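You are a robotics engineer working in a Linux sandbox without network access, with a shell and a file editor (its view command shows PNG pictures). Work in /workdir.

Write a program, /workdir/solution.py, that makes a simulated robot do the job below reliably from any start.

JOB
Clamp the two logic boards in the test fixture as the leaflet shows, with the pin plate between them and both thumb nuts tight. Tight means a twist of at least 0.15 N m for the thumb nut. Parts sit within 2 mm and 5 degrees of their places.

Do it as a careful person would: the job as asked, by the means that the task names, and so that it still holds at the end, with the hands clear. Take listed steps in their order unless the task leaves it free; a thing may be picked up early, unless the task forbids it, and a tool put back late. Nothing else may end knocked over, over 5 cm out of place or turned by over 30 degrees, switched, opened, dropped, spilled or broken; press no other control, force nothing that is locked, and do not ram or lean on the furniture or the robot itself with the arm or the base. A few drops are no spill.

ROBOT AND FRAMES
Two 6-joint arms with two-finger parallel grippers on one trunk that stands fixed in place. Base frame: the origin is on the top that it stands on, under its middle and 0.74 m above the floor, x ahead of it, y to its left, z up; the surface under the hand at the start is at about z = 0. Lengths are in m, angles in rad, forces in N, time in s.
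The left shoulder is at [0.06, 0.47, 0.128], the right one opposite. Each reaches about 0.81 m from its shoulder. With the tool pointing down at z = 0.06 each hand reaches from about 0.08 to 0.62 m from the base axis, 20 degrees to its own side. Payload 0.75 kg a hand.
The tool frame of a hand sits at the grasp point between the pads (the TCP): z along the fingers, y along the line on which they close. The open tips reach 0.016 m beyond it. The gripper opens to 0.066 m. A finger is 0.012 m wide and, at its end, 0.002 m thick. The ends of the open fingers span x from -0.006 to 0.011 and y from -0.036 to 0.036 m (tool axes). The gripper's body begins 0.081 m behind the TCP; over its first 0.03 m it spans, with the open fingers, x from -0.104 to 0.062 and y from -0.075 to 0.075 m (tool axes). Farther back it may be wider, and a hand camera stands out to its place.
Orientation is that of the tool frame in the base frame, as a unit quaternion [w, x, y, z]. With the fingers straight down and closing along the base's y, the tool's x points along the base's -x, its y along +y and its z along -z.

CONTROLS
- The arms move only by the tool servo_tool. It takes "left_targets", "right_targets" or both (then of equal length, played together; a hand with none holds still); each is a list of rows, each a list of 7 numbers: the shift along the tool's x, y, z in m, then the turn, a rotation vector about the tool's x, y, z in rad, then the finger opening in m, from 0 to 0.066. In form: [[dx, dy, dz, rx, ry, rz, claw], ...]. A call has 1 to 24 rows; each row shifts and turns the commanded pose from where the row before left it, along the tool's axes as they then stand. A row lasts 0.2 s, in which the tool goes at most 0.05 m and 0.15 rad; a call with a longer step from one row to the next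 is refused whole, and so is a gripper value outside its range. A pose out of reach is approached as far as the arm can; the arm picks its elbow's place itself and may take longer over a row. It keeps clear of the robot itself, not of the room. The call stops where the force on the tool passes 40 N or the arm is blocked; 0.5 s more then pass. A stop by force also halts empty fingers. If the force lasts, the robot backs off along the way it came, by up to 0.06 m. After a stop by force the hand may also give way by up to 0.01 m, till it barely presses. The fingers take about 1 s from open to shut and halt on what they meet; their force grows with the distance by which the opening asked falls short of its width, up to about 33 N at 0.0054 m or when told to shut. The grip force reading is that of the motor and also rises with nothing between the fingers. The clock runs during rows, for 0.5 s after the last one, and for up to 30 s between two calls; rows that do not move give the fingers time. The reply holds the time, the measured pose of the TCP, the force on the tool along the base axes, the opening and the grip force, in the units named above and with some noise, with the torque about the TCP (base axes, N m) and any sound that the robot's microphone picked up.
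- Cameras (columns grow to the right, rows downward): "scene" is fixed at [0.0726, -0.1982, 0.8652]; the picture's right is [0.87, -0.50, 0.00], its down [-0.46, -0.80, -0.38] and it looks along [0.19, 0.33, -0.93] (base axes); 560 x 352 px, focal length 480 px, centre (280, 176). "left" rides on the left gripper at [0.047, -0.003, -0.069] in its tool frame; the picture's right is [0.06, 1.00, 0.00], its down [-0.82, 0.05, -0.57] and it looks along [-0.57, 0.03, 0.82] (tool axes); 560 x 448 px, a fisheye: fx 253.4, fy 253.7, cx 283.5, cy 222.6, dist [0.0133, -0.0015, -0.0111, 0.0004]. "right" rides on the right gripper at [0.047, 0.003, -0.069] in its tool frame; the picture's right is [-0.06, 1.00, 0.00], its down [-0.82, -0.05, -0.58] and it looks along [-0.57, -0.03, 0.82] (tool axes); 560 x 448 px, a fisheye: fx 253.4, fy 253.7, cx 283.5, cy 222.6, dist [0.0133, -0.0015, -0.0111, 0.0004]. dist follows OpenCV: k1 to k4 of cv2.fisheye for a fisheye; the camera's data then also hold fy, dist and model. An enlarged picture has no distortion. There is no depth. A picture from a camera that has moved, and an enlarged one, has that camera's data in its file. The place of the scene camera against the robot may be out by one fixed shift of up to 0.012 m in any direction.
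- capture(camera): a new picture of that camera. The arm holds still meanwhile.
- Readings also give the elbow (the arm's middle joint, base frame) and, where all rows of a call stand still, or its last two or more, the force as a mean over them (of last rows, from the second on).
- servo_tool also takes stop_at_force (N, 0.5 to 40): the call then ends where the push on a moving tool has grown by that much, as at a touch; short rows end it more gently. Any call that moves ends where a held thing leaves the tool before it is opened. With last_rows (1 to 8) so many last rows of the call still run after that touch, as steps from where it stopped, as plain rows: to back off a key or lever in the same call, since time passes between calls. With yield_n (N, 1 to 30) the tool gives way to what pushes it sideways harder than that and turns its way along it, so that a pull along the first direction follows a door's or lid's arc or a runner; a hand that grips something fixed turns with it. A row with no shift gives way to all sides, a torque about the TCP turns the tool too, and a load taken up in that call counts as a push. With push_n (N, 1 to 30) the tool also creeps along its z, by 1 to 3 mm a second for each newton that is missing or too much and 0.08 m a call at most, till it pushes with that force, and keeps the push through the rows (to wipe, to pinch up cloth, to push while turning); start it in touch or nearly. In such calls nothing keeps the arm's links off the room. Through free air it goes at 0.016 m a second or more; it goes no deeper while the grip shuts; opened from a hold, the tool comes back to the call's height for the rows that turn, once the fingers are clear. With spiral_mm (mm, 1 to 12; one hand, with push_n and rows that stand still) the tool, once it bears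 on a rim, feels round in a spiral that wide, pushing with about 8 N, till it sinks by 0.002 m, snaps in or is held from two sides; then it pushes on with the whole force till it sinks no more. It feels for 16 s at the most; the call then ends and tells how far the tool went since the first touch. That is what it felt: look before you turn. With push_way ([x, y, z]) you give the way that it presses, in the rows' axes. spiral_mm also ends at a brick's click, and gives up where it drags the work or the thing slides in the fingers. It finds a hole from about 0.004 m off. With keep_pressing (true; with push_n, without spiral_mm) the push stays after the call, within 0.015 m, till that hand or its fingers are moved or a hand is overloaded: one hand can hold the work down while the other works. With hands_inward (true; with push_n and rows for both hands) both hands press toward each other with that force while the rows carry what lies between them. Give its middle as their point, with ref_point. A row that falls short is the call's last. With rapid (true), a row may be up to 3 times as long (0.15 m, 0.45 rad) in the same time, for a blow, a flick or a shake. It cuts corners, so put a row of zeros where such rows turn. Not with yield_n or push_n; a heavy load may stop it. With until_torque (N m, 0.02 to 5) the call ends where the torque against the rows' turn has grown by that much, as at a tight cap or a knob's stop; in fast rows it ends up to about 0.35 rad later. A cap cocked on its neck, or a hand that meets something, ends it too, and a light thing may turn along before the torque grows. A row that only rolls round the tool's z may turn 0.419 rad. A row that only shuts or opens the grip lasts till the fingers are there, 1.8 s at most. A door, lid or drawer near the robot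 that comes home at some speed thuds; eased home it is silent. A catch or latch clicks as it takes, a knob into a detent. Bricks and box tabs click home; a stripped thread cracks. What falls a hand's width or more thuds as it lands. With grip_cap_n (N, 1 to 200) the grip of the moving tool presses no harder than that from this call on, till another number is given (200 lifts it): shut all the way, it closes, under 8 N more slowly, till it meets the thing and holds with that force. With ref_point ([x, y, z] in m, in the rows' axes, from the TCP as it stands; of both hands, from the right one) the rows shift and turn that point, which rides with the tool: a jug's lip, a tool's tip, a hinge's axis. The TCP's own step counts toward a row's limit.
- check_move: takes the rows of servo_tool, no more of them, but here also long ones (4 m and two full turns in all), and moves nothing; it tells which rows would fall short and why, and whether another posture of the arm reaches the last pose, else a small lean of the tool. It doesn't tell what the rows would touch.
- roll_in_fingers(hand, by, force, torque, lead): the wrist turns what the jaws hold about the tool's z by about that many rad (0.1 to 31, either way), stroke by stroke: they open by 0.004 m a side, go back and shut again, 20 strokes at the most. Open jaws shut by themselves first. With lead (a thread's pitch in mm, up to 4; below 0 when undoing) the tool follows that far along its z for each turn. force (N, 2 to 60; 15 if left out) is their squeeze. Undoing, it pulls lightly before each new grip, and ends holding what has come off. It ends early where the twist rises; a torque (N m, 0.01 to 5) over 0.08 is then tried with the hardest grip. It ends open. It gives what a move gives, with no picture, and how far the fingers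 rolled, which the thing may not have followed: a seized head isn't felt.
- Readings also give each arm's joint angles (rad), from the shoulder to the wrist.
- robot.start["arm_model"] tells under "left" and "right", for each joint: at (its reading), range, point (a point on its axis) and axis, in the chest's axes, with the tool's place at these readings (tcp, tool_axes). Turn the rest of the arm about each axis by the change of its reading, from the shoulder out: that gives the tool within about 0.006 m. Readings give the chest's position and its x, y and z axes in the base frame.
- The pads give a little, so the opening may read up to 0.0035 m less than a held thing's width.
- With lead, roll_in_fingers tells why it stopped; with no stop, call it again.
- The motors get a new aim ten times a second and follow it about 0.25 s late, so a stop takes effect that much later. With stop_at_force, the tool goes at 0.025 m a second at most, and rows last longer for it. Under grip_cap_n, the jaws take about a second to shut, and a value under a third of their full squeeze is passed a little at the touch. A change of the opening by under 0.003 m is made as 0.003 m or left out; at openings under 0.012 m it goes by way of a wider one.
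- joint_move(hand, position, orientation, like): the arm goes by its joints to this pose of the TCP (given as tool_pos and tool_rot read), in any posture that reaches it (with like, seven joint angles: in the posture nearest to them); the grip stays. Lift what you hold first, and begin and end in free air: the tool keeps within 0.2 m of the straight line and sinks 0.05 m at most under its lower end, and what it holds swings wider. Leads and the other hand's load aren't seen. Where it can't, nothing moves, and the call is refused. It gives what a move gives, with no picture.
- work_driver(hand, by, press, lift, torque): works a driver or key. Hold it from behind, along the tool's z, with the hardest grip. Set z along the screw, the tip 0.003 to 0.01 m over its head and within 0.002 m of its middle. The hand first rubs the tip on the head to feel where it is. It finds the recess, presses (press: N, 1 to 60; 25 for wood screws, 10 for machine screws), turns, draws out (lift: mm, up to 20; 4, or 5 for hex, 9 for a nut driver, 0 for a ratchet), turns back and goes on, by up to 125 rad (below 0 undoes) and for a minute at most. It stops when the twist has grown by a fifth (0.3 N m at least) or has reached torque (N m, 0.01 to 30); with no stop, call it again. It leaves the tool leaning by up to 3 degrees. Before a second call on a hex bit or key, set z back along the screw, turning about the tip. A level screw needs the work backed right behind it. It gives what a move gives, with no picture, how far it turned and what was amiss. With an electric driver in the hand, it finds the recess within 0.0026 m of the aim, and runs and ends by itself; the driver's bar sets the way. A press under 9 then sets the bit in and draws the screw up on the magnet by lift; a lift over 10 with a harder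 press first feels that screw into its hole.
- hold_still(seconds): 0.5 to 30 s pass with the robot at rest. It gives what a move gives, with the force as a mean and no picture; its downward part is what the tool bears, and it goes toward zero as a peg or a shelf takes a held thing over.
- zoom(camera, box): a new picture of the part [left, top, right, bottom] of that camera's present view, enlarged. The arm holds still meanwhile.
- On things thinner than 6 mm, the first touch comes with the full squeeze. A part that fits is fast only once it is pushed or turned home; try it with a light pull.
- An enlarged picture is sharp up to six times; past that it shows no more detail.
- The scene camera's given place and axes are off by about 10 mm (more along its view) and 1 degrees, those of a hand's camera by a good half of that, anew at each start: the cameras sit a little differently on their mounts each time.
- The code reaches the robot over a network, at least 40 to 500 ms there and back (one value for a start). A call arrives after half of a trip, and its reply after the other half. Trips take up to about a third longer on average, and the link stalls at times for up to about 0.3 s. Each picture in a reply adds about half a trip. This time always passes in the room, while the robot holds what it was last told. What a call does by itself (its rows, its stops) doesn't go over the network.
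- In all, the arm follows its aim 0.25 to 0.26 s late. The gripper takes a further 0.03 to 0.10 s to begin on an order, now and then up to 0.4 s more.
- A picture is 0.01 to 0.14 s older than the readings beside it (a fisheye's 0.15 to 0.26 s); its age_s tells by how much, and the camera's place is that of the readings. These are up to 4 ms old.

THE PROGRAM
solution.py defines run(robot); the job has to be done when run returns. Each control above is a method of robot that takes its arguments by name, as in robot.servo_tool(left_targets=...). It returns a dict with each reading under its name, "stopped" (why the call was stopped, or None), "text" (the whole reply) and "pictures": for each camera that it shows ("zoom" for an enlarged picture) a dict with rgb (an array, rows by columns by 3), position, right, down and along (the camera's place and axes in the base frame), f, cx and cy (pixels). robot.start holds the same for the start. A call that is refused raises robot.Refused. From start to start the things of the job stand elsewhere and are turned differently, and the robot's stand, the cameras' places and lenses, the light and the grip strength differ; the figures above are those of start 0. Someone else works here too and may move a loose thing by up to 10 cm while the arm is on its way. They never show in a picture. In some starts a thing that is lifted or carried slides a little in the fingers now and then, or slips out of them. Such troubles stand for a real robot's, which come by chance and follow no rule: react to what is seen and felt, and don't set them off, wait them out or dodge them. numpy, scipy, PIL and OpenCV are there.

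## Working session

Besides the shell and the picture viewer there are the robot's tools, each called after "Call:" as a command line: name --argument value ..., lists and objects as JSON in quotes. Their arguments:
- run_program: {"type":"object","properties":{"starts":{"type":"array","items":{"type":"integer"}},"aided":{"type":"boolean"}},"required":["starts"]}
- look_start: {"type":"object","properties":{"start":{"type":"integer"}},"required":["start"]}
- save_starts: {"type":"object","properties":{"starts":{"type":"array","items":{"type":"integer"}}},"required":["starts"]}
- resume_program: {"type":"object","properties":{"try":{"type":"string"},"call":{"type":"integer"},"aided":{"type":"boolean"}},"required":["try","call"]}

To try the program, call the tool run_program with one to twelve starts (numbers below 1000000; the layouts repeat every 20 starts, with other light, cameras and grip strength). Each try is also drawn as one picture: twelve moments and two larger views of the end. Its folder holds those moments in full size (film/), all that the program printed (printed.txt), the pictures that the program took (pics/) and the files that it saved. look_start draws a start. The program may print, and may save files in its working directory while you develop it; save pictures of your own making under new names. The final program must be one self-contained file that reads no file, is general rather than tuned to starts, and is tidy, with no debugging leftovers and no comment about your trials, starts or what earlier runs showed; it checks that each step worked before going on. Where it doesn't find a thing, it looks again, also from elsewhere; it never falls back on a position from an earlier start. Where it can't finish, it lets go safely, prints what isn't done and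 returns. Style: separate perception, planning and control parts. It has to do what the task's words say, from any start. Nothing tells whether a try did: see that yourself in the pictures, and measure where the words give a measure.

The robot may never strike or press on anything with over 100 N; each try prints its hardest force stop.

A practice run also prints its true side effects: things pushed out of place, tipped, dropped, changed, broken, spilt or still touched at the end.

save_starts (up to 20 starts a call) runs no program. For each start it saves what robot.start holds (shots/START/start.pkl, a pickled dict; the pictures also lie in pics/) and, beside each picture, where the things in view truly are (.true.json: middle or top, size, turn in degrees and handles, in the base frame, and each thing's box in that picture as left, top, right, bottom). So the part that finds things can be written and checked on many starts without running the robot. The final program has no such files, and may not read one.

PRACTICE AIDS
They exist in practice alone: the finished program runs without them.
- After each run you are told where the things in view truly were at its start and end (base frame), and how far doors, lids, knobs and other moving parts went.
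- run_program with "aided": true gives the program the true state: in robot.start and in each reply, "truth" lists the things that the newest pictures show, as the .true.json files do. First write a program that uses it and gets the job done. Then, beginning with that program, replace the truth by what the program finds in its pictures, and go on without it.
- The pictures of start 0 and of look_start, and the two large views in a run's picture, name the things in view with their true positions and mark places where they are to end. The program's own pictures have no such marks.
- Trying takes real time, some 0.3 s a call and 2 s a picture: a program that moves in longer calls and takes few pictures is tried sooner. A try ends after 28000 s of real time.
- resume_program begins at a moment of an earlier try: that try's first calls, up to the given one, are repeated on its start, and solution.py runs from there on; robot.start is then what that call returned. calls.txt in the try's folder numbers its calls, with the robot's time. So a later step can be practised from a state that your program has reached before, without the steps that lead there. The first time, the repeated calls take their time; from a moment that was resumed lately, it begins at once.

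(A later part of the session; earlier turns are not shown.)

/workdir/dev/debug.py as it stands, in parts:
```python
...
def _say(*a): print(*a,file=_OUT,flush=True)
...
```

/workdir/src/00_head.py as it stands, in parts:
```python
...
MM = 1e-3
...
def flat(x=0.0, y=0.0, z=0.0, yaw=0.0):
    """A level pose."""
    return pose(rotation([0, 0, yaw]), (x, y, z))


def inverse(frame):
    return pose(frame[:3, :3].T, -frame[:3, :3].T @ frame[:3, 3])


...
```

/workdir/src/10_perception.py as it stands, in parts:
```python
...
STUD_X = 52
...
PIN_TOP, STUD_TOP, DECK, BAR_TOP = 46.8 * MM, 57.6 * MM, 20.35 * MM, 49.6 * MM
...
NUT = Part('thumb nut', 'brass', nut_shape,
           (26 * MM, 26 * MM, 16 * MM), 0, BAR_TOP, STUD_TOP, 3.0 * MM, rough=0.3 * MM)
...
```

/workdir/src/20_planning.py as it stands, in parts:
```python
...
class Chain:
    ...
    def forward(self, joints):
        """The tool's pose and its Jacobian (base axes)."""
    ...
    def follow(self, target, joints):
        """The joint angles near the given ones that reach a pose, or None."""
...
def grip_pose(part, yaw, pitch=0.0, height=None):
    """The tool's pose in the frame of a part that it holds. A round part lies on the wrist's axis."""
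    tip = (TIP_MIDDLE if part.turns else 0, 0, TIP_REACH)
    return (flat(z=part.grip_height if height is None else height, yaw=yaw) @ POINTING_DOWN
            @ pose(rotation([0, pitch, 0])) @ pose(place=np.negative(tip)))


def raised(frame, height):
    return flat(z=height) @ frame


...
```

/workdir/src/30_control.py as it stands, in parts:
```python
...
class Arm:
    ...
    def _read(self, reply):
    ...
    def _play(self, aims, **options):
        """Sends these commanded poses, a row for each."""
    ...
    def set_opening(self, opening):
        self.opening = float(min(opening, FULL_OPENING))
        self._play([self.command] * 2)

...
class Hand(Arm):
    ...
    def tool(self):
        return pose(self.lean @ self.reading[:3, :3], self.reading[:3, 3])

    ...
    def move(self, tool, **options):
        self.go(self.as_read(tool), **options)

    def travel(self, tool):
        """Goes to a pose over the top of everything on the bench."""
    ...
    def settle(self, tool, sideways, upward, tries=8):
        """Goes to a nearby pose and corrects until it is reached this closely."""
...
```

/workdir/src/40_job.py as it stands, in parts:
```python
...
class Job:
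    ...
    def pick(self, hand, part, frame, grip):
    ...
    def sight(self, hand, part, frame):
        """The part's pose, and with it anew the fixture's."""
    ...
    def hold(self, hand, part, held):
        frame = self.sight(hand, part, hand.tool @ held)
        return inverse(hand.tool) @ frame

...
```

```bash
cd /workdir; cat src/40_job.py dev/debug.py dev/lib.py dev/show.py dev/tr.sh dev/build.sh
```

```text
# ======================================================================================
# The job
# ======================================================================================

BENCH = ((0.04, 0.56), (-0.42, 0.42))
VANTAGES = ((0.26, 0.10, 0.29), (0.30, 0.18, 0.20), (0.24, 0.0, 0.18))
PARKING = (0.34, 0.33, 0.25)
FIXTURE_CORNERS = np.array([(x, y, DECK) for x in (-64 * MM, 64 * MM) for y in (-38 * MM, 38 * MM)])


def on_side(hand, place):
    return place[0], place[1] * np.sign(hand.chain.shoulder[1]), place[2]


def square_round(frame, half):
    return [(frame[k, 3] - half, frame[k, 3] + half) for k in (0, 1)]


def apart(one, other):
    return np.linalg.norm(one[:2, 3] - other[:2, 3])


class Job:
    def __init__(self, robot):
        self.hands = [Hand(robot, side) for side in ('left', 'right')]
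        self.active = None
        self.loose = []         # (part, rough pose)
        self.placed = []

    def use(self, hand):
        if self.active not in (None, hand):
            self.active.travel(upright(on_side(self.active, PARKING)))
        self.active = hand

    def calibrate(self, hand):
        tips = [(x, y, z) for x in (-20 * MM, 20 * MM) for y in (-48 * MM, 48 * MM) for z in (-20 * MM, 20 * MM)]
        fit = find_tool(hand.look(transform(hand.tool, tips)), hand.mount, hand.width)
        hand.mount = fit.frame

    def identify(self, hand, part, guess):
        view = hand.look(transform(guess, box_corners(part, 12 * MM)))
        to_camera = inverse(hand.camera)
        for found in spot(view, to_camera @ flat(z=guess[2, 3]), part, square_round(guess, 0.09))[:1]:
            fit = fit_part(view, part, to_camera @ raised(found, guess[2, 3]), 4 * MM, (20 * MM, 3 * DEG), True)
            if fit.share > 0.5:
                return hand.camera @ fit.frame
        return None

    def survey(self, hand):
        self.use(hand)
        hand.travel(upright(on_side(hand, VANTAGES[0])))
        self.calibrate(hand)
        view = hand.look()
        ground = inverse(hand.camera) @ flat(z=0.006)
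        for guess in spot(view, ground, BLOCK, BENCH)[:4]:
            guess = raised(guess, 0.006)
            close = hand.look(transform(guess, FIXTURE_CORNERS * 1.2))
            fit = acquire_fixture(close, inverse(hand.camera) @ guess)
            if fit.share > 0.6:
                hand.level_by(fit.frame)
                break
        else:
            raise Trouble('no fixture')
        ground = inverse(hand.camera) @ flat(z=hand.ground + 0.008)
        for part in (GREEN, PLATE, BLUE, BAR, NUT):
            for guess in spot(view, ground, part, BENCH)[:4]:
                guess = raised(guess, hand.ground + 0.008)
                if apart(guess, hand.fixture) < 0.04 or any(p is part and (part is not NUT or apart(f, guess) < 0.025) for p, f in self.loose):
                    continue
                frame = self.identify(hand, part, guess)
                if frame is not None:
                    self.loose.append((part, levelled(frame)))
        grips = [hand.fixture @ flat(z=PIN_TOP + 30 * MM) @ grip_pose(GREEN, yaw, pitch * DEG) for yaw in (0, np.pi) for pitch in (0, -8, 8)]
        hand.travel(min(grips, key=lambda g: strain(hand.chain, [hand.as_read(g)]) + 0.5 * tilt_of(g @ POINTING_DOWN)))
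        view = hand.look(transform(hand.fixture, FIXTURE_CORNERS))
        guess = inverse(hand.camera) @ hand.fixture
        found = spot(view, guess, BLOCK, ((-0.06, 0.06), (-0.05, 0.05)))
        fit = acquire_fixture(view, guess @ found[0])
        hand.level_by(fit.frame)
        hand.lettering = Lettering(view, fit.frame)

    def plan(self, part, frame, goals):
        options = []
        for hand in self.hands:
            for yaw in (0, np.pi):
                for pitch in np.array([0, -8, 8, -16, 16]) * DEG:
                    grip = grip_pose(part, yaw, pitch)
                    for goal in goals:
                        tools = [raised(frame, h) @ grip for h in (0, 0.07)]
                        tools += [hand.fixture @ raised(goal, h) @ grip for h in (part.seat, 0.08)]
                        options.append((strain(hand.chain, [hand.as_read(t) for t in tools]) + abs(pitch), hand, grip, goal))
        return min(options, key=lambda option: option[0])[1:]

    def refit(self, hand, part, frame, reach):
        view = hand.look(transform(frame, box_corners(part, 8 * MM)))
        slack = (20 * MM, 8 * DEG if part.turns else 1 * DEG)
        fit = fit_part(view, part, inverse(hand.camera) @ frame, reach, slack)
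        if fit.share < 0.5:
            raise Trouble(f'lost sight of the {part.name}')
        return hand.camera @ fit.frame

    def pick(self, hand, part, frame, grip):
        self.use(hand)
        hand.opening = FULL_OPENING
        hand.travel(raised(frame, 40 * MM) @ grip)
        view = hand.look()
        found = spot(view, inverse(hand.camera) @ flat(z=frame[2, 3]), part, square_round(frame, 0.14))
        guess = raised(min(found, key=lambda f: apart(f, frame)), frame[2, 3])
        seen = self.identify(hand, part, guess)
        if part.turns != 1:
            seen = seen @ flat(yaw=wrap(yaw_of(frame) - yaw_of(seen)) - wrap(yaw_of(frame) - yaw_of(seen), np.pi) if part.turns else yaw_of(frame) - yaw_of(seen))
        frame = seen
        hand.opening = part.size[1] + 14 * MM
        hand.settle(raised(frame, part.size[2] + 8 * MM) @ grip, 1.5 * MM, 2.5 * MM)
        frame = self.refit(hand, part, frame, 3 * MM)
        hand.settle(frame @ grip, 0.7 * MM, 0.7 * MM)
        frame = self.refit(hand, part, frame, 2 * MM)
        hand.set_opening(0)
        held = inverse(hand.tool) @ self.refit(hand, part, frame, 2 * MM)
        hand.move(raised(hand.tool, 15 * MM), stride=8 * MM)
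        return inverse(hand.tool) @ self.refit(hand, part, hand.tool @ held, 2 * MM)

    def sight(self, hand, part, frame):
        """The part's pose, and with it anew the fixture's."""
        view = hand.look(np.vstack([transform(hand.fixture, FIXTURE_CORNERS), transform(frame, box_corners(part, 4 * MM))]))
        to_camera = inverse(hand.camera)
        fit = fit_part(view, part, to_camera @ frame, 2 * MM, (20 * MM, 8 * DEG if part.turns else 1 * DEG))
        view.hide(transform(fit.frame, box_corners(part, 0.5 * MM)))
        for other in self.placed:
            view.hide(transform(to_camera @ hand.fixture @ flat(z=other.seat), box_corners(other, 1 * MM)))
        hand.level_by(track_fixture(view, hand.lettering, to_camera @ hand.fixture, self.placed).frame)
        return hand.camera @ fit.frame

    def put_on(self, hand, part, held, goal):
        def tool_at(height):
            return hand.fixture @ raised(goal, height) @ inverse(held)
        hand.travel(tool_at(part.guide_top + 16 * MM))
        for height in (6 * MM, 2.5 * MM):
            held = inverse(hand.tool) @ self.sight(hand, part, hand.tool @ held) if False else self.hold(hand, part, held)
            hand.settle(tool_at(part.guide_top + height), 0.5 * MM, 1.0 * MM)
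        held = self.hold(hand, part, held)
        release = part.seat + max(1.0 * MM, 1.5 * MM - part.grip_height if part is BLUE else 0)
        for height in (part.guide_top - 1.5 * MM, part.guide_top - 4 * MM, release):
            hand.move(tool_at(height), stride=4 * MM, learn=False)
            held = self.hold(hand, part, held)
        hand.set_opening(part.size[1] + 10 * MM)
        hand.move(raised(hand.tool, 25 * MM), stride=8 * MM)
        hand.set_opening(FULL_OPENING)
        self.sight(hand, part, hand.fixture @ raised(goal, part.seat))
        self.placed.append(part)

    def hold(self, hand, part, held):
        frame = self.sight(hand, part, hand.tool @ held)
        return inverse(hand.tool) @ frame

    def nuts(self):
        hand = self.hands[1]
        frame = min((f for p, f in self.loose if p is NUT), key=lambda f: f[1, 3])
        frame = flat(*frame[:3, 3])
        grip = grip_pose(NUT, np.pi)
        held = self.pick(hand, NUT, frame, grip)
        goal = flat(x=STUD_X * MM, yaw=-np.pi / 2)

        def tool_at(height):
            return hand.fixture @ raised(goal, height) @ inverse(held)
        hand.travel(tool_at(STUD_TOP + 16 * MM))
        for height in (6 * MM, 2.5 * MM):
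            held = self.hold(hand, NUT, held)
            hand.settle(tool_at(STUD_TOP + height), 0.5 * MM, 2.0 * MM)
        held = self.hold(hand, NUT, held)
        for height in (-1.5 * MM, -3 * MM, -5 * MM):
            hand.move(tool_at(STUD_TOP + height), stride=4 * MM, learn=False)
            held = self.hold(hand, NUT, held)
        for k in range(4):
            hand._read(hand.robot.roll_in_fingers(hand=hand.side, by=2 * np.pi, lead=1.0, torque=0.25))
            hand.command = hand.reading
            frame = self.sight(hand, NUT, hand.fixture @ flat(x=STUD_X * MM, z=(inverse(hand.fixture) @ hand.tool @ held)[2, 3]))

    def run(self):
        for hand in self.hands:
            hand.jump(upright(on_side(hand, PARKING)))
        for hand in self.hands[::-1]:
            self.survey(hand)
        for part in (GREEN, PLATE, BLUE, BAR):
            frame = next(f for p, f in self.loose if p is part)
            hand, grip, goal = self.plan(part, frame, [flat(yaw=k * np.pi) for k in range(part.turns)])
            self.put_on(hand, part, self.pick(hand, part, frame, grip), goal)
        self.nuts()


def run(robot):
    Job(robot).run()
# ---- development logger (not part of the final program) ----
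import pickle as _pickle, traceback as _tb, inspect as _inspect
_LOG=[];_PICS=[];_N=[0];_OUT=open('trace.txt','w')
np.set_printoptions(suppress=True,precision=1,linewidth=200)
def _say(*a): print(*a,file=_OUT,flush=True)
def _d6(a,b): return difference(a,b)/np.repeat([MM,DEG],3)
def _where(): return '/'.join(f.function for f in _inspect.stack(0)[2:8][::-1] if not f.function.startswith(('_','<','run','w_')))
_REPLAY=None
_CALLS=[];_MOVES=[]
def _pack(r): return {**{k:v for k,v in r.items() if k not in('pictures','truth')},'pictures':{c:{**{k:v for k,v in p.items() if k!='rgb'},'png':cv2.imencode('.png',np.asarray(p['rgb'],np.uint8))[1]} for c,p in r.get('pictures',{}).items()}}
def _unpack(r): return {**r,'pictures':{c:{**p,'rgb':cv2.imdecode(p['png'],1)} for c,p in r['pictures'].items()}}
class _Proxy:
    def __init__(s,r):
        s.r=r;s.Refused=r.Refused;s.old=[]
        if _REPLAY:
            calls=_pickle.load(open(f'/workdir/runs/{_REPLAY[0]}/log.pkl','rb'))[2];s.start=_unpack(calls[0][2]);s.old=calls[1:_REPLAY[1]+1]
        else: s.start=r.start
        _CALLS.append(('start',{},_pack(s.start)))
    def __getattr__(s,n):
        def w_(**k):
            if s.old:
                e=s.old.pop(0);assert e[0]==n,(e[0],n,_N[0]);out=_unpack(e[2])
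                if not s.old: _say('=========== live')
            else:
                try: out=getattr(s.r,n)(**k)
                except s.Refused as e: _say('REFUSED',n,e);raise
            _N[0]+=1;_CALLS.append((n,k,_pack(out)))
            extra=[l for l in out['text'].split('\n') if not l.startswith(('chest','left_','right_','clock','left joints','right joints'))]
            if n not in('servo_tool','zoom','capture','joint_move'):
                h=k.get('hand','left');_say(f'[{_N[0]}]',n,k,'->',extra,[out.get(h+x) for x in('_tool_pos','_ft_force','_moment','_grip_width','_joint angles')],out.get('clock'))
            elif n in('servo_tool','joint_move') and extra: _say(f'[{_N[0]}]  TEXT',extra)
            return out
        return w_
_vi=View.__init__
def _view_init(s,picture,gain):
    _vi(s,picture,gain);s.k=len(_PICS);s.call=_N[0]
    ps=_CALLS[-1][2]['pictures'];_PICS.append((next((p for p in ps.values() if np.array_equal(p['position'],picture['position'])),None),gain))
View.__init__=_view_init
def _wrap(name):
    f=globals()[name]
    def w_(view,*a,**k):
        hid=np.packbits(view.hidden);out=f(view,*a,**k)
        args=[x.name if isinstance(x,Part) else [p.name for p in x] if isinstance(x,(list,tuple)) and x and isinstance(x[0],Part) else list(x) if isinstance(x,list) else x.patches if isinstance(x,Lettering) else x for x in a]
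        guess=next(x for x in a if isinstance(x,np.ndarray))
        _LOG.append((name,view.k,hid,args,k,(out.frame,out.support,out.share),_where()))
        _say(f'  #{len(_LOG)-1} pic{view.k}@{view.call} {_where()}:{name} {args[0] if name=="fit_part" else ""} {_d6(guess,out.frame)} n={out.support} share={out.share:.2f}')
        return out
    globals()[name]=w_
for _n in ('fit_part','track_fixture','acquire_fixture','find_tool'): _wrap(_n)
_go=Arm.go
def _go2(s,target,*a,**k):
    r0=s.reading;q0=s.joints
    try:
        _go(s,target,*a,**k);_MOVES.append((s.side,_where(),q0,s.chain.solve(target),s.chain.follow(s.command,s.joints),s.joints,np.hypot(*(s.reading[:2,3]-s.chain.shoulder[:2])),s.reading,target))
    finally: _say(f'[{_N[0]}] {s.side[0]} {_where()} step {gap(r0,target)[:3]*1e3} miss {gap(target,s.reading)[:3]*1e3} F {s.reply[s.side+"_ft_force"]} w {s.width*1e3:.1f} g {s.reply[s.side+"_grasp_force"]}')
Arm.go=_go2
_so=Arm.set_opening
def _so2(s,*a,**k):
    _so(s,*a,**k);_say(f'[{_N[0]}] {s.side[0]} opening {a} -> {s.width*1e3:.1f} g {s.reply[s.side+"_grasp_force"]}')
Arm.set_opening=_so2
_sight=Job.sight
def _sight2(s,hand,part,*a,**k):
    f=_sight(s,hand,part,*a,**k);rel=inverse(hand.fixture)@f
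    _say(f'  == {part.name} in fixture {rel[:3,3]*1e3} tilt {rel[:2,2]/DEG} yaw {yaw_of(rel)/DEG:.1f} | fixture {hand.fixture[:3,3]*1e3} {yaw_of(hand.fixture)/DEG:.1f} lean {rotation_vector(hand.lean)/DEG} | in hand {(inverse(hand.tool)@f)[:3,3]*1e3}')
    return f
Job.sight=_sight2
_run=run
def run(robot):
    try: _run(_Proxy(robot))
    except BaseException: _say(_tb.format_exc());raise
    finally: _pickle.dump((_PICS,_LOG,_CALLS,_MOVES),open('log.pkl','wb'))
import sys,pickle,json,glob,os
sys.path.insert(0,'/workdir/dev')
for f in sorted(glob.glob('/workdir/src/[0-9]*.py')): exec(compile(open(f).read(),f,'exec'))
from mont import mont
np.set_printoptions(suppress=True,linewidth=170,precision=2)
def toolpose(r,h):
    q=r[h+'_tool_rot'];return pose(Rotation.from_quat([q[1],q[2],q[3],q[0]]).as_matrix(),r[h+'_tool_pos'])
def overlay(v,items,scale=1.5,hid=True):
    img=np.clip(v.rgb,0,255)
    if hid: img=np.where(v.hidden[...,None]>0,img*.8+[30,0,0],img)
    img=cv2.resize(np.clip(img,0,255).astype(np.uint8),None,fx=scale,fy=scale,interpolation=cv2.INTER_CUBIC)
    for shape,T in items:
        for e in shape(inverse(T)[:3,3]/MM):
            for p in v.project(transform(T,e[0][:,0]*MM)):
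                if np.all(np.abs(p)<1e4): cv2.circle(img,tuple(int(round(((c+.5)*scale-.5)*16)) for c in p),12,(255,0,255),-1,cv2.LINE_AA,4)
    return img
def d6(a,b): return difference(a,b)/np.repeat([MM,DEG],3)
PARTS={p.name:p for p in (GREEN,PLATE,BLUE,BAR,NUT)}
class Run:
    def __init__(s,name):
        s.pics,s.log,s.calls,s.moves=pickle.load(open(f'/workdir/runs/{name}/log.pkl','rb'))
    def pic(s,k):
        p,g=s.pics[k];return View({**p,'rgb':cv2.imdecode(p['png'],1)},g)
    def view(s,i):
        e=s.log[i];v=s.pic(e[1]);v.hidden=np.unpackbits(e[2])[:v.hidden.size].reshape(v.hidden.shape).copy();return v
    def shape(s,i):
        e=s.log[i]
        if e[0]=='fit_part': return PARTS[e[3][0]].shape
        if e[0]=='find_tool': return lambda eye:[(finger_edges(e[3][1]),GREY,1)]
        if e[0]=='track_fixture': return fixture_shape([PARTS[n] for n in e[3][2]])
        return fixture_shape(())
    def img(s,i,scale=1,hid=True):
        e=s.log[i];im=overlay(s.view(i),[(s.shape(j),f[5][0]) for j,f in enumerate(s.log) if f[1]==e[1] and j<=i],scale,hid)
        cv2.putText(im,f'#{i} {e[5][2]:.2f} {e[6][-30:]}',(3,14),0,.5,(255,255,0));return im
exec(open('/workdir/dev/lib.py').read())
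r=Run(sys.argv[1]);cols=int(sys.argv[2]);scale=float(sys.argv[3])
def one(a):
    if a[0]=='p':
        im=cv2.resize(np.clip(r.pic(int(a[1:])).rgb,0,255).astype(np.uint8),None,fx=scale,fy=scale,interpolation=cv2.INTER_CUBIC);cv2.putText(im,a,(3,14),0,.5,(255,255,0));return im
    return r.img(int(a),scale)
mont([one(a) for a in sys.argv[4:]],'/workdir/pics/a.png',cols)
#!/bin/bash
sed -e 's/fit_part//; s/track_fixture/TF/; s/put_on/P/; s/hold\/sight/S/' /workdir/runs/$1/trace.txt
#!/bin/bash
# usage: build.sh [extra files appended]
cd /workdir
python3 - "$@" <<'PY'
import sys,glob
parts=[open(f).read().strip('\n') for f in sorted(glob.glob('src/[0-9]*.py'))+sys.argv[1:]]
open('solution.py','w').write('\n\n\n'.join(parts)+'\n')
PY
python3 -m py_compile solution.py && rm -rf __pycache__
```

```bash
cd /workdir; dev/tr.sh 013_start1 | cut -c1-230 | sed -n '1,60p'; echo ...; dev/tr.sh 013_start1 | cut -c1-260 | tail -75; ls runs/013_start1
```

```text
[3] r survey/travel/move step [-81.3 228.7  45.7] miss [-0.5 -0.3  0. ] F [-1.7, -3.2, -2.7] w 66.0 g 0.1
  #0 pic2@4 survey/calibrate:find_tool  [-0.6 -5.   4.3  0.3 -0.1 -0.2] n=108 share=1.00
  #1 pic4@6 survey:acquire_fixture  [ 1.2  0.4 -6.4  1.4 -3.4 -0.3] n=218 share=0.90
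  #2 pic5@7 survey/identify: green logic board [   0.8    0.3   -0.1   -0.2    0.7 -179.9] n=183 share=0.92
  #3 pic6@8 survey/identify: pin plate [-0.  -0.2 -0.1 -0.2 -0.1  0.1] n=187 share=0.99
  #4 pic7@9 survey/identify: blue logic board [ 0.5 -0.5 -1.5 -1.8 -0.9  0.1] n=194 share=0.98
  #5 pic8@10 survey/identify: pressure bar [-1.6  0.7 -1.3 -0.2  0.1  0. ] n=203 share=1.00
  #6 pic9@11 survey/identify: thumb nut [ 4.8 -3.7 -5.9 -0.3  1.2  0. ] n=20 share=0.12
  #7 pic10@12 survey/identify: thumb nut [  0.5  -9.6 -10.7  -2.1  -1.1   0. ] n=42 share=0.26
  #8 pic11@13 survey/identify: thumb nut [ -5.5   3.8 -18.1  -1.3  -1.3  -0. ] n=151 share=0.90
  #9 pic12@14 survey/identify: thumb nut [  3.    2.2 -15.6  -0.7   0.7   0. ] n=148 share=0.88
[15] r survey/travel/move step [ -52.5   73.5 -190.6] miss [-1.3 -1.2 -1.8] F [0.2, -1.2, 0.2] w 66.0 g 0.1
[16] r survey/travel/move step [ 1.3  1.2 -4.3] miss [-1.2 -0.8 -1.2] F [-0.3, -1.4, 0.4] w 66.0 g 0.0
  #10 pic13@17 survey:acquire_fixture  [ 3.6 -0.1 -0.3  0.8  1.   0. ] n=200 share=0.96
[18] r survey/use/travel/move step [0. 0. 7.] miss [-0.3 -0.5 -0.7] F [0.3, 0.3, -2.2] w 66.0 g 0.0
[19] r survey/use/travel/move step [ 134.5 -301.9  151.6] miss [-0.2 -0.6  5.9] F [0.3, -0.3, -1.9] w 66.0 g 0.0
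[20] l survey/travel/move step [ -81.2 -228.2   47.1] miss [ 1.8  0.2 -0.8] F [-1.0, 3.3, -2.2] w 66.0 g 0.1
  #11 pic14@21 survey/calibrate:find_tool  [-1.4 -3.4 -5.8  0.4 -0.1 -0.2] n=108 share=1.00
  #12 pic16@23 survey:acquire_fixture  [-5.4 -0.9  9.1 -1.2 -2.   0.6] n=216 share=0.89
[24] l survey/travel/move step [ -59.2 -129.6 -184.9] miss [0.3 0.  0.7] F [-0.8, 2.8, 0.0] w 66.0 g 0.1
[25] l survey/travel/move step [-0.3 -0.  -6.8] miss [-1.6  0.6 -0.7] F [-0.5, -0.5, 0.0] w 66.0 g 0.1
  #13 pic17@26 survey:acquire_fixture  [-5.8 -0.1  0.5 -0.8  0.3  0.9] n=206 share=0.97
[27] l pick/travel/move step [0.  0.  7.3] miss [-0.2  0.8 -3.1] F [0.8, -0.5, -1.0] w 66.0 g 0.1
[28] l pick/travel/move step [-18.7 143.    3.1] miss [ 1.1 -0.1  2. ] F [1.2, -3.6, -0.1] w 66.0 g 0.0
[29] l pick/travel/move step [ -1.1   0.1 -42.4] miss [-3.4  0.4  1.5] F [0.7, 0.3, 1.5] w 66.0 g 0.0
  #14 pic19@31 pick/identify: green logic board [  1.6   0.1   5.1  -0.    0.2 179.9] n=186 share=0.94
[32] l pick/settle/move step [  2.1   4.3 -24.8] miss [ 0.6 -1.   0.8] F [0.7, 0.5, 1.3] w 43.9 g 0.0
  #15 pic20@33 pick/refit: green logic board [ 0.3  0.5 -0.3  0.1  0.   0.1] n=182 share=0.92
[34] l pick/settle/move step [ -0.1   0.6 -12.7] miss [0.2 0.2 1.1] F [-0.2, -0.2, 1.1] w 43.9 g 0.1
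[35] l pick/settle/move step [-0.2 -0.2 -1.1] miss [-0.1  0.6 -1. ] F [0.5, 0.5, 0.9] w 43.9 g 0.1
[36] l pick/settle/move step [ 0.1 -0.6  1. ] miss [ 0.6 -0.3  1.9] F [1.3, -3.0, -0.4] w 43.9 g 0.1
[37] l pick/settle/move step [-0.6  0.3 -1.9] miss [ 0.2  0.2 -0.6] F [-0.5, 2.0, 0.2] w 43.9 g 0.0
  #16 pic21@38 pick/refit: green logic board [ 0.1 -0.4  0.1 -0.2  0.2  0.2] n=181 share=0.91
[39] l opening (0,) -> 29.0 g 27.6
  #17 pic22@40 pick/refit: green logic board [ 0.1  0.9  0.5  2.2 -0.3  0.1] n=166 share=0.94
[41] l pick/move step [ 0.  0. 15.] miss [-0.1 -0.4  1. ] F [0.4, 0.5, -2.0] w 29.0 g 28.2
  #18 pic23@42 pick/refit: green logic board [ 0.  0.  0.  0.  0. -0.] n=165 share=0.93
[43] l P/travel/move step [ 0.   0.  60.2] miss [0.  0.6 0.6] F [0.1, -1.2, -1.6] w 29.0 g 28.0
[44] l P/travel/move step [  20.  -148.9   -0.6] miss [-2.4 -0.1 -3.4] F [-0.8, 3.8, -1.1] w 29.0 g 28.3
[45] l P/travel/move step [  2.4   0.1 -17.9] miss [-2.3 -0.3 -1.1] F [0.0, 0.2, 1.5] w 29.0 g 27.9
  #19 pic24@46 P/S: green logic board [-0.3 -0.1 -2.3 -1.9  0.4  0.1] n=153 share=0.86
  #20 pic24@46 P/S:TF  [ 0.2  0.9  0.5  0.  -0.   0.1] n=122 share=0.87
  == green logic board in fixture [-0.3 -3.4 58.9] tilt [0.5 2. ] yaw 0.2 | fixture [202.  -25.9  10.3] -88.4 lean [ 1.7 -2.   0. ] | in hand [ 4.1  0.1 13.2]
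[47] l P/settle/move step [ 2.9 -0.1 -6.1] miss [ 0.1  0.9 -4.4] F [1.8, -4.6, -1.2] w 29.0 g 27.8
[48] l P/settle/move step [-0.1 -0.9  4.4] miss [ 0.6 -0.3  0.7] F [0.5, 0.5, -1.9] w 29.0 g 28.0
[49] l P/settle/move step [-0.6  0.3 -0.7] miss [ 1.1  0.5 -1. ] F [2.2, -4.1, -0.4] w 29.0 g 28.4
[50] l P/settle/move step [-1.1 -0.5  1. ] miss [-0.1  0.5 -2.3] F [0.7, -1.9, -1.2] w 29.0 g 28.3
[51] l P/settle/move step [ 0.1 -0.5  2.3] miss [-0.1 -0.  -1.2] F [0.6, -2.7, -0.8] w 29.0 g 27.8
[52] l P/settle/move step [0.1 0.  1.2] miss [-0.2 -0.4 -1. ] F [-1.0, 2.2, -0.3] w 29.0 g 27.9
  #21 pic25@53 P/S: green logic board [ 0.1  0.  -0.1 -0.  -0.1 -0.1] n=155 share=0.87
  #22 pic25@53 P/S:TF  [-0.1  0.3  0.2  0.   0.   0.1] n=149 share=0.93
  == green logic board in fixture [ 0.7 -0.5 51.5] tilt [-0.4  0.1] yaw -0.3 | fixture [202.3 -25.8  10.4] -88.3 lean [ 1.7 -2.   0. ] | in hand [ 4.   0.1 13.3]
[54] l P/settle/move step [ 0.5  0.6 -2.2] miss [ 0.8  0.  -0.3] F [-1.2, 1.8, 0.6] w 29.0 g 28.4
[55] l P/settle/move step [-0.8 -0.   0.3] miss [-0.7  0.1 -0.8] F [0.0, 1.4, -0.7] w 29.0 g 28.5
[56] l P/settle/move step [ 0.7 -0.1  0.8] miss [-0.7  0.1 -0.5] F [0.7, -1.5, -1.0] w 29.0 g 28.0
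[57] l P/settle/move step [ 0.7 -0.1  0.5] miss [ 0.5  0.8 -0.3] F [0.5, 0.1, -1.2] w 29.0 g 28.0
[58] l P/settle/move step [-0.5 -0.8  0.3] miss [ 0.7 -0.1 -0.1] F [-0.4, 2.0, -0.8] w 29.0 g 27.5
[59] l P/settle/move step [-0.7  0.1  0.1] miss [ 0.8 -0.4  0. ] F [0.0, -0.5, 1.5] w 29.0 g 28.3
[60] l P/settle/move step [-0.8  0.4 -0. ] miss [ 0.9 -0.9  1.6] F [0.8, 0.9, -1.2] w 29.0 g 27.7
[61] l P/settle/move step [-0.9  0.9 -1.6] miss [ 0.8  0.6 -1.5] F [1.9, -4.0, -0.1] w 29.0 g 28.8
...
[186] l opening (0.066,) -> 66.0 g 0.0
  #88 pic69@187 P/sight: pressure bar [ 0.6  0.7  7.3  0.3 -0.  -0.1] n=199 share=1.00
  #89 pic69@187 P/sight:TF  [-0.2  0.3  0.5  0.2 -0.1 -0. ] n=121 share=0.98
  == pressure bar in fixture [ 0.8  0.7 48.4] tilt [ 0.1 -0. ] yaw -0.1 | fixture [202.1 -26.   10.9] -88.4 lean [ 1.7 -2.1  0. ] | in hand [ 5.   1.  35.7]
[188] l nuts/pick/use/travel/move step [ 0.   0.  10.9] miss [ 0.3 -0.2  0.6] F [0.6, -2.1, -1.4] w 66.0 g 0.1
[189] l nuts/pick/use/travel/move step [137.7 361.6 143.5] miss [-2.2 -0.4  6.1] F [1.4, -1.2, -0.3] w 66.0 g 0.0
[190] r nuts/pick/travel/move step [ -35.1  267.7 -155.5] miss [-0.5 -0.4 -1.5] F [-1.9, -3.3, 0.1] w 66.0 g 0.2
[191] r nuts/pick/travel/move step [  0.5   0.4 -42.6] miss [-0.   0.9 -0.1] F [0.5, -0.1, 0.7] w 66.0 g 0.0
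  #90 pic71@193 nuts/pick/identify: thumb nut [-2.6  0.4  5.8 -1.4  2.2 -0. ] n=140 share=0.83
[194] r nuts/pick/settle/move step [ -0.4  -4.2 -10.2] miss [0.7 1.8 1.1] F [-1.0, -2.5, 0.2] w 39.8 g 0.1
[195] r nuts/pick/settle/move step [-0.7 -1.8 -1.1] miss [-0.1 -0.7 -3.3] F [1.5, 3.6, -1.0] w 39.8 g 0.1
[196] r nuts/pick/settle/move step [0.1 0.7 3.3] miss [0.  1.2 0.1] F [-0.5, -0.1, -1.6] w 39.8 g 0.1
  #91 pic72@197 nuts/pick/refit: thumb nut [-0.2  0.5  0.3 -0.  -0.1  0. ] n=141 share=0.84
[198] r nuts/pick/settle/move step [ -0.2  -0.7 -23.8] miss [ 0.7 -0.2 -0.3] F [-0.3, 1.5, 2.4] w 39.8 g 0.1
[199] r nuts/pick/settle/move step [-0.7  0.2  0.3] miss [ 0.6 -0.2 -0.5] F [0.7, 1.7, 0.1] w 39.8 g 0.0
  #92 pic73@200 nuts/pick/refit: thumb nut [ 0.2 -0.   1.   0.2 -0.2 -0. ] n=153 share=0.91
[201] r opening (0,) -> 24.6 g 27.5
  #93 pic74@202 nuts/pick/refit: thumb nut [ 0.1 -0.4  0.1 -0.5 -0.2  0. ] n=110 share=0.94
[203] r nuts/pick/move step [ 0.  0. 15.] miss [-0.8 -0.7 -4.7] F [1.2, -0.2, -2.5] w 24.6 g 28.4
  #94 pic75@204 nuts/pick/refit: thumb nut [ 0.1  0.  -0.   0.1 -0.3 -0. ] n=113 share=0.97
[205] r nuts/travel/move step [ 0.   0.  68.2] miss [-1.1 -1.6 -3.2] F [0.3, -0.3, -3.0] w 24.6 g 28.4
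[207] r nuts/travel/move step [-89.7 -15.    3.2] miss [-0.2 -0.5 -0.1] F [0.9, 3.8, -0.7] w 24.6 g 28.5
[208] r nuts/travel/move step [ 0.2  0.5 -4.6] miss [-0.1 -0.4 -0.5] F [-0.1, -0.8, -0.4] w 24.6 g 27.5
  #95 pic76@209 nuts/S: thumb nut [ 0.2  0.1 -0.2  0.3 -0.1 -0. ] n=92 share=0.79
  #96 pic76@209 nuts/S:TF  [ 0.3 -2.7 -1.7  1.  -0.3  0.3] n=65 share=0.84
  == thumb nut in fixture [52.6  3.4 74.3] tilt [-0.1  1.2] yaw -89.9 | fixture [206.4 -31.2   2.7] -87.0 lean [ 2.6  3.1 -0. ] | in hand [-0.1 -0.  16.9]
[210] r nuts/settle/move step [ -3.8   0.4 -10.7] miss [1.  0.8 1. ] F [0.4, 0.3, 0.1] w 24.6 g 28.5
[211] r nuts/settle/move step [-1.  -0.8 -1. ] miss [ 0.1 -1.8  0.3] F [0.1, -0.6, -0.7] w 24.6 g 28.0
[212] r nuts/settle/move step [-0.1  1.8 -0.3] miss [-0.1 -1.1  0.4] F [-0.7, -2.0, -0.4] w 24.6 g 28.4
[213] r nuts/settle/move step [ 0.1  1.1 -0.4] miss [-0.2  0.5  0.5] F [-0.2, -0.6, -1.0] w 24.6 g 28.0
[214] r nuts/settle/move step [ 0.2 -0.5 -0.5] miss [-0.9  0.5  0.4] F [0.9, 1.7, -0.6] w 24.6 g 28.1
[215] r nuts/settle/move step [ 0.9 -0.5 -0.4] miss [ 1.5 -0.5  0.5] F [-0.8, -2.9, -0.4] w 24.6 g 28.2
[216] r nuts/settle/move step [-1.5  0.5 -0.5] miss [ 0.8 -0.2  0.3] F [1.0, 0.7, 0.1] w 24.6 g 28.0
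[217] r nuts/settle/move step [-0.8  0.2 -0.3] miss [-0.2 -0.1 -0.9] F [1.3, 2.3, -0.2] w 24.6 g 27.8
  #97 pic77@218 nuts/S: thumb nut [-0.2  0.1  0.1  0.2  0.3 -0. ] n=112 share=0.96
  #98 pic77@218 nuts/S:TF  [-0.8  0.5  1.7 -0.8  0.4 -0.1] n=64 share=0.96
  == thumb nut in fixture [52.6 -1.3 61.5] tilt [-0.5 -1.2] yaw -89.8 | fixture [208.  -30.8   4. ] -87.1 lean [ 2.3  2.2 -0. ] | in hand [ 0.1  0.  16.8]
[219] r nuts/settle/move step [ 1.6  0.5 -1.4] miss [-1.   0.3  1.1] F [-1.0, -2.4, -0.7] w 24.6 g 28.5
[220] r nuts/settle/move step [ 1.  -0.3 -1.1] miss [-1.1  0.5 -0.2] F [-1.5, -3.1, -1.2] w 24.6 g 28.0
[221] r nuts/settle/move step [ 1.1 -0.5  0.2] miss [ 1.1 -0.1 -0. ] F [2.0, 4.0, -0.1] w 24.6 g 27.7
[222] r nuts/settle/move step [-1.1  0.1  0. ] miss [-0.5  0.2 -0.8] F [1.3, 3.1, -0.1] w 24.6 g 28.0
[223] r nuts/settle/move step [ 0.5 -0.2  0.8] miss [-0.3 -0.8 -1.3] F [0.1, 1.9, -1.6] w 24.6 g 27.9
[224] r nuts/settle/move step [0.3 0.8 1.3] miss [ 0.5  0.9 -0. ] F [-0.7, -0.7, -1.7] w 24.6 g 28.1
[225] r nuts/settle/move step [-0.5 -0.9  0. ] miss [ 0.3  0.1 -0.4] F [1.2, 3.5, -1.4] w 24.6 g 27.8
  #99 pic78@226 nuts/S: thumb nut [ 0.1 -0.1 -0.1 -0.2  0.  -0. ] n=116 share=0.97
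  #100 pic78@226 nuts/S:TF  [ 0.2 -0.5  0.1 -0.3  0.1  0.1] n=64 share=1.00
  == thumb nut in fixture [51.6  0.3 59.5] tilt [ 0.2 -0.3] yaw -90.0 | fixture [207.9 -31.1   4.1] -87.1 lean [ 2.2  2.  -0. ] | in hand [ 0.  -0.  16.9]
[227] r nuts/move step [-0.2 -0.4 -3.4] miss [-0.3  0.8  0.5] F [0.4, -0.2, 1.3] w 24.6 g 28.5
  #101 pic79@228 nuts/S: thumb nut [-0.1  0.   0.1 -0.   0.2 -0. ] n=114 share=0.98
  #102 pic79@228 nuts/S:TF  [-0.2 -0.   0.3 -0.3  0.1 -0. ] n=64 share=1.00
  == thumb nut in fixture [51.3 -0.4 56.6] tilt [ 0.2 -0.6] yaw -90.0 | fixture [208.3 -31.    4.3] -87.1 lean [ 2.2  1.6 -0. ] | in hand [ 0.2  0.  16.8]
[229] r nuts/move step [ 0.6 -0.7 -2. ] miss [-0.3  0.5  0.9] F [-1.7, -4.3, 1.3] w 24.6 g 27.6
  #103 pic80@230 nuts/S: thumb nut [-0.  -0.  -0.  -0.2  0.1 -0. ] n=114 share=0.98
  #104 pic80@230 nuts/S:TF  [ 0.  -0.1 -0.1 -0.1 -0.   0. ] n=64 share=1.00
  == thumb nut in fixture [51.5 -0.2 55.5] tilt [ 0.2 -0.1] yaw -89.9 | fixture [208.3 -31.    4.2] -87.1 lean [ 2.2  1.6 -0. ] | in hand [ 0.2 -0.  16.8]
[231] r nuts/move step [ 0.3 -0.4 -2.9] miss [-0.2  0.4  2.8] F [0.2, -2.5, 6.6] w 24.6 g 28.4
  #105 pic81@232 nuts/S: thumb nut [ 0.1 -0.  -0.1  0.1 -0.1  0. ] n=116 share=1.00
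  #106 pic81@232 nuts/S:TF  [-0.   0.2  0.  -0.1  0.  -0.1] n=64 share=1.00
  == thumb nut in fixture [51.5 -0.5 55.3] tilt [ 0.1 -0.1] yaw -89.9 | fixture [208.6 -30.9   4.2] -87.1 lean [ 2.2  1.5 -0. ] | in hand [ 0.1 -0.  16.9]
[233] roll_in_fingers {'hand': 'right', 'by': 6.283185307179586, 'lead': 1.0, 'torque': 0.25} -> ['fingers rolled: 6.283', 'strokes: 3'] [[0.2113, -0.0815, 0.0732], [-0.3, 1.5, 0.2], [-0.07, 0.04, 0.01], 0.0391, [1.215, 0.316, 0.0, 1.674, -0.035, 1.187, 1.173]
  #107 pic82@234 nuts/sight: thumb nut [ 0.3 -0.2  1.5 -0.4 -0.6 -0.1] n=125 share=0.74
  #108 pic82@234 nuts/sight:TF  [ 1.  -0.8 -0.5  0.2 -0.9  0.1] n=88 share=1.00
  == thumb nut in fixture [52.1  0.7 53.3] tilt [0.3 0.7] yaw -0.2 | fixture [207.5 -30.9   4.5] -87.0 lean [ 3.1  1.7 -0. ] | in hand [ 0.3 -1.5 15.3]
[235] roll_in_fingers {'hand': 'right', 'by': 6.283185307179586, 'lead': 1.0, 'torque': 0.25} -> ['fingers rolled: 6.283', 'strokes: 3'] [[0.2097, -0.0833, 0.0692], [-0.2, 0.5, 0.2], [0.02, -0.07, -0.01], 0.0382, [1.218, 0.316, 0.0, 1.688, -0.037, 1.176, 1.164
  #109 pic83@236 nuts/sight: thumb nut [ 0.3  0.7  4.5 -0.3 -0.   0.6] n=122 share=0.73
  #110 pic83@236 nuts/sight:TF  [ 0.2  0.  -0.1  0.2 -0.  -0. ] n=87 share=0.99
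  == thumb nut in fixture [52.1  0.8 52.4] tilt [-0.   0.5] yaw 0.6 | fixture [207.3 -31.    4.4] -87.0 lean [ 3.1  1.9 -0. ] | in hand [-1.3  0.1 12.4]
[237] roll_in_fingers {'hand': 'right', 'by': 6.283185307179586, 'lead': 1.0, 'torque': 0.25} -> ['fingers rolled: 4.538', 'strokes: 2', 'stopped: the grip shut on nothing'] [[0.2125, -0.0847, 0.0691], [0.8, 0.3, 0.3], [-0.03, -0.08, -0.07], 0.0271, [1.213, 0.
  #111 pic84@238 nuts/sight: thumb nut [ 0.   0.3  4.  -0.3  0.2 -0. ] n=115 share=0.80
  #112 pic84@238 nuts/sight:TF  [ 0.   0.5  0.8 -0.1  0.8 -0. ] n=74 share=1.00
  == thumb nut in fixture [51.3 -0.2 51.7] tilt [-0.6  0.2] yaw 0.0 | fixture [208.  -31.9   4.5] -87.1 lean [ 2.4  1.8 -0. ] | in hand [-2.1  1.5 12.9]
[239] roll_in_fingers {'hand': 'right', 'by': 6.283185307179586, 'lead': 1.0, 'torque': 0.25} -> ['fingers rolled: 0.0', 'strokes: 0', 'stopped: the jaws are shut, and hold nothing'] [[0.2125, -0.0848, 0.0692], [0.3, -0.6, 1.1], [0.0, -0.11, -0.06], 0.0269, [1
  #113 pic85@240 nuts/sight: thumb nut [-0.6 -0.2  4.1 -0.2 -0.5  0. ] n=116 share=0.81
  #114 pic85@240 nuts/sight:TF  [ 0.   0.1  0.   0.1 -0.  -0. ] n=74 share=1.00
  == thumb nut in fixture [51.4 -0.2 51.9] tilt [-0.5  0.3] yaw 0.0 | fixture [207.9 -31.9   4.5] -87.1 lean [ 2.4  1.9 -0. ] | in hand [-2.2  1.5 12.8]
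calls.txt
film
film.png
log.pkl
pics
printed.txt
solution.py
trace.txt
```

View /workdir/start0/pics/000_scene.png

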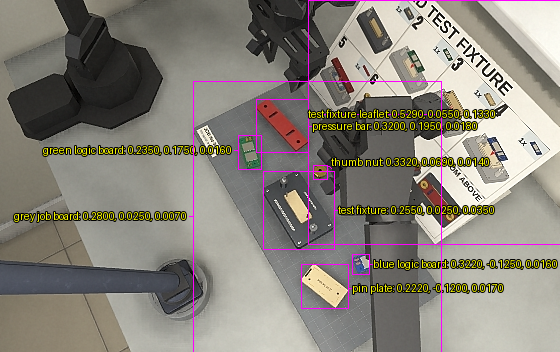

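```bash
cd /workdir; cat > dev/exp5.py <<'EOF'
_REPLAY=('013_start1',232)
def _st(hand,tag):
    r=hand.reply;s=hand.side
    m=hand.reading[:3,2]@np.array(r[s+'_moment'])
    _say(f'[{_N[0]}] {tag} t={r["clock"]} q6={hand.joints[5]:.3f} cmd6={hand.chain.follow(hand.command,hand.joints)[5]:.3f} pos={hand.reading[:3,3]*1e3} F={r[s+"_ft_force"]} M={r[s+"_moment"]} mz={m:.3f} w={hand.width*1e3:.1f} g={r[s+"_grasp_force"]} stop={r["stopped"]}')
def _roll(hand,angle,step=0.41,still=0,**o):
    n=int(np.ceil(abs(angle)/step))
    rows=[[0,0,0,0,0,angle/n,hand.opening]]*n+[[0,0,0,0,0,0,hand.opening]]*still
    hand._read(hand.robot.servo_tool(**{hand.side+'_targets':rows},**o))
    hand.command=hand.reading if hand.reply['stopped'] else hand.command@flat(yaw=angle)
    _st(hand,f'roll {angle:.2f}')
def _hold(hand,joints,lean=np.zeros(6)):
    r=np.hypot(*(hand.reading[:2,3]-hand.chain.shoulder[:2]))
    mid=np.array([0,(-3-63*r)/2,-2-(14+33*(r-.35)-2)/2,0,0,0])*1e-3
    hand._play([hand.chain.forward(joints+mid)[0]]*2)
def _nuts(self):
    hand = self.hands[1]
    frame = min((f for p, f in self.loose if p is NUT), key=lambda f: f[1, 3])
    frame = flat(*frame[:3, 3])
    grip = grip_pose(NUT, np.pi)
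    held = self.pick(hand, NUT, frame, grip)
    goal = flat(x=STUD_X * MM, yaw=-np.pi / 2)
    def tool_at(height):
        return hand.fixture @ raised(goal, height) @ inverse(held)
    hand.travel(tool_at(STUD_TOP + 16 * MM))
    for height in (6 * MM, 2.5 * MM):
        held = self.hold(hand, NUT, held)
        hand.settle(tool_at(STUD_TOP + height), 0.5 * MM, 2.0 * MM)
    held = self.hold(hand, NUT, held)
    for height in (-1.5 * MM, -3 * MM, -5 * MM):
        hand.move(tool_at(STUD_TOP + height), stride=4 * MM, learn=False)
        held = self.hold(hand, NUT, held)
    _st(hand,'start')
    _roll(hand,2.6-hand.joints[5],until_torque=0.08)
    for k in range(10):
        _hold(hand,hand.joints);_st(hand,'mid')
        hand.set_opening(40*MM);_st(hand,'open')
        _roll(hand,-hand.joints[5])
        frame=self.sight(hand,NUT,hand.fixture@flat(x=STUD_X*MM,z=(inverse(hand.fixture)@hand.tool@held)[2,3]))
        _roll(hand,-2.6-hand.joints[5])
        hand.opening=0.0
        hand._play([hand.command]*2,grip_cap_n=10);_st(hand,'shut')
        _roll(hand,5.2,until_torque=0.08)
        if hand.reply['stopped']: break
    _hold(hand,hand.joints);_st(hand,'mid')
    hand.set_opening(40*MM);_st(hand,'open')
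    _roll(hand,-hand.joints[5])
    frame=self.sight(hand,NUT,hand.fixture@flat(x=STUD_X*MM,z=(inverse(hand.fixture)@hand.tool@held)[2,3]))
    _roll(hand,-1.5-hand.joints[5])
    hand.opening=0.0
    hand._play([hand.command]*2,grip_cap_n=200);_st(hand,'shut')
    for k in range(30):
        _roll(hand,0.03 if k<20 else 0.1,still=3)
    hand.set_opening(40*MM);_st(hand,'open')
    frame=self.sight(hand,NUT,hand.fixture@flat(x=STUD_X*MM,z=(inverse(hand.fixture)@hand.tool@held)[2,3]))
Job.nuts=_nuts
EOF
dev/build.sh dev/debug.py dev/exp5.py; sed -n '228,236p' runs/013_start1/calls.txt | cut -c1-200
```

```text
228 257.0 s zoom
229 258.2 s servo_tool
230 258.3 s zoom
231 259.6 s servo_tool
232 259.7 s zoom
233 279.0 s roll_in_fingers
234 279.1 s zoom
235 307.5 s roll_in_fingers
236 307.6 s zoom
```

Call:
resume_program --try "013_start1" --call 232

```text
start 1: the program ran to its end; ended at 411 s after 88 calls; force stops 0; side effects: fx nut1 is still touched; picture: runs/014_start1/film.png
truly, at the start (base frame, m): green logic board middle [0.185, 0.125, 0.016], turned -104.0 degrees; pin plate middle [0.172, -0.17, 0.017], turned -69.0 degrees; blue logic board middle [0.272, -0.175, 0.016], turned -12.0 degrees; pressure bar middle [0.27, 0.145, 0.018], turned -81.0 degrees; thumb nut middle [0.287, 0.01, 0.014], turned 124.0 degrees; thumb nut middle [0.3, -0.06, 0.014], turned 90.0 degrees; test fixture leaflet middle [0.477, -0.108, 0.133], turned -92.0 degrees; test fixture middle [0.205, -0.025, 0.035], turned -90.0 degrees; grey job board middle [0.23, -0.025, 0.007], turned -90.0 degrees; pencil middle [0.553, -0.419, 0.089], turned -29.0 degrees; pen middle [0.556, -0.45, 0.075], turned 29.0 degrees; marker pen middle [0.583, -0.418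, 0.072], turned 17.0 degrees; pen middle [0.605, -0.421, 0.075], turned -152.0 degrees
truly, at the end (base frame, m): green logic board middle [0.209, -0.019, 0.036], turned -87.0 degrees; pin plate middle [0.208, -0.019, 0.041], turned -87.0 degrees; blue logic board middle [0.208, -0.019, 0.045], turned -87.0 degrees; pressure bar middle [0.209, -0.019, 0.051], turned -87.0 degrees; thumb nut middle [0.287, 0.011, 0.014], turned 124.0 degrees; thumb nut middle [0.211, -0.071, 0.063], turned 179.0 degrees; test fixture middle [0.208, -0.019, 0.035], turned -87.0 degrees; grey job board middle [0.23, -0.024, 0.007], turned -90.0 degrees; test fixture leaflet middle [0.477, -0.108, 0.133], turned -92.0 degrees; tissue box middle [0.55, 0.505, 0.085], turned -82.0 degrees
```

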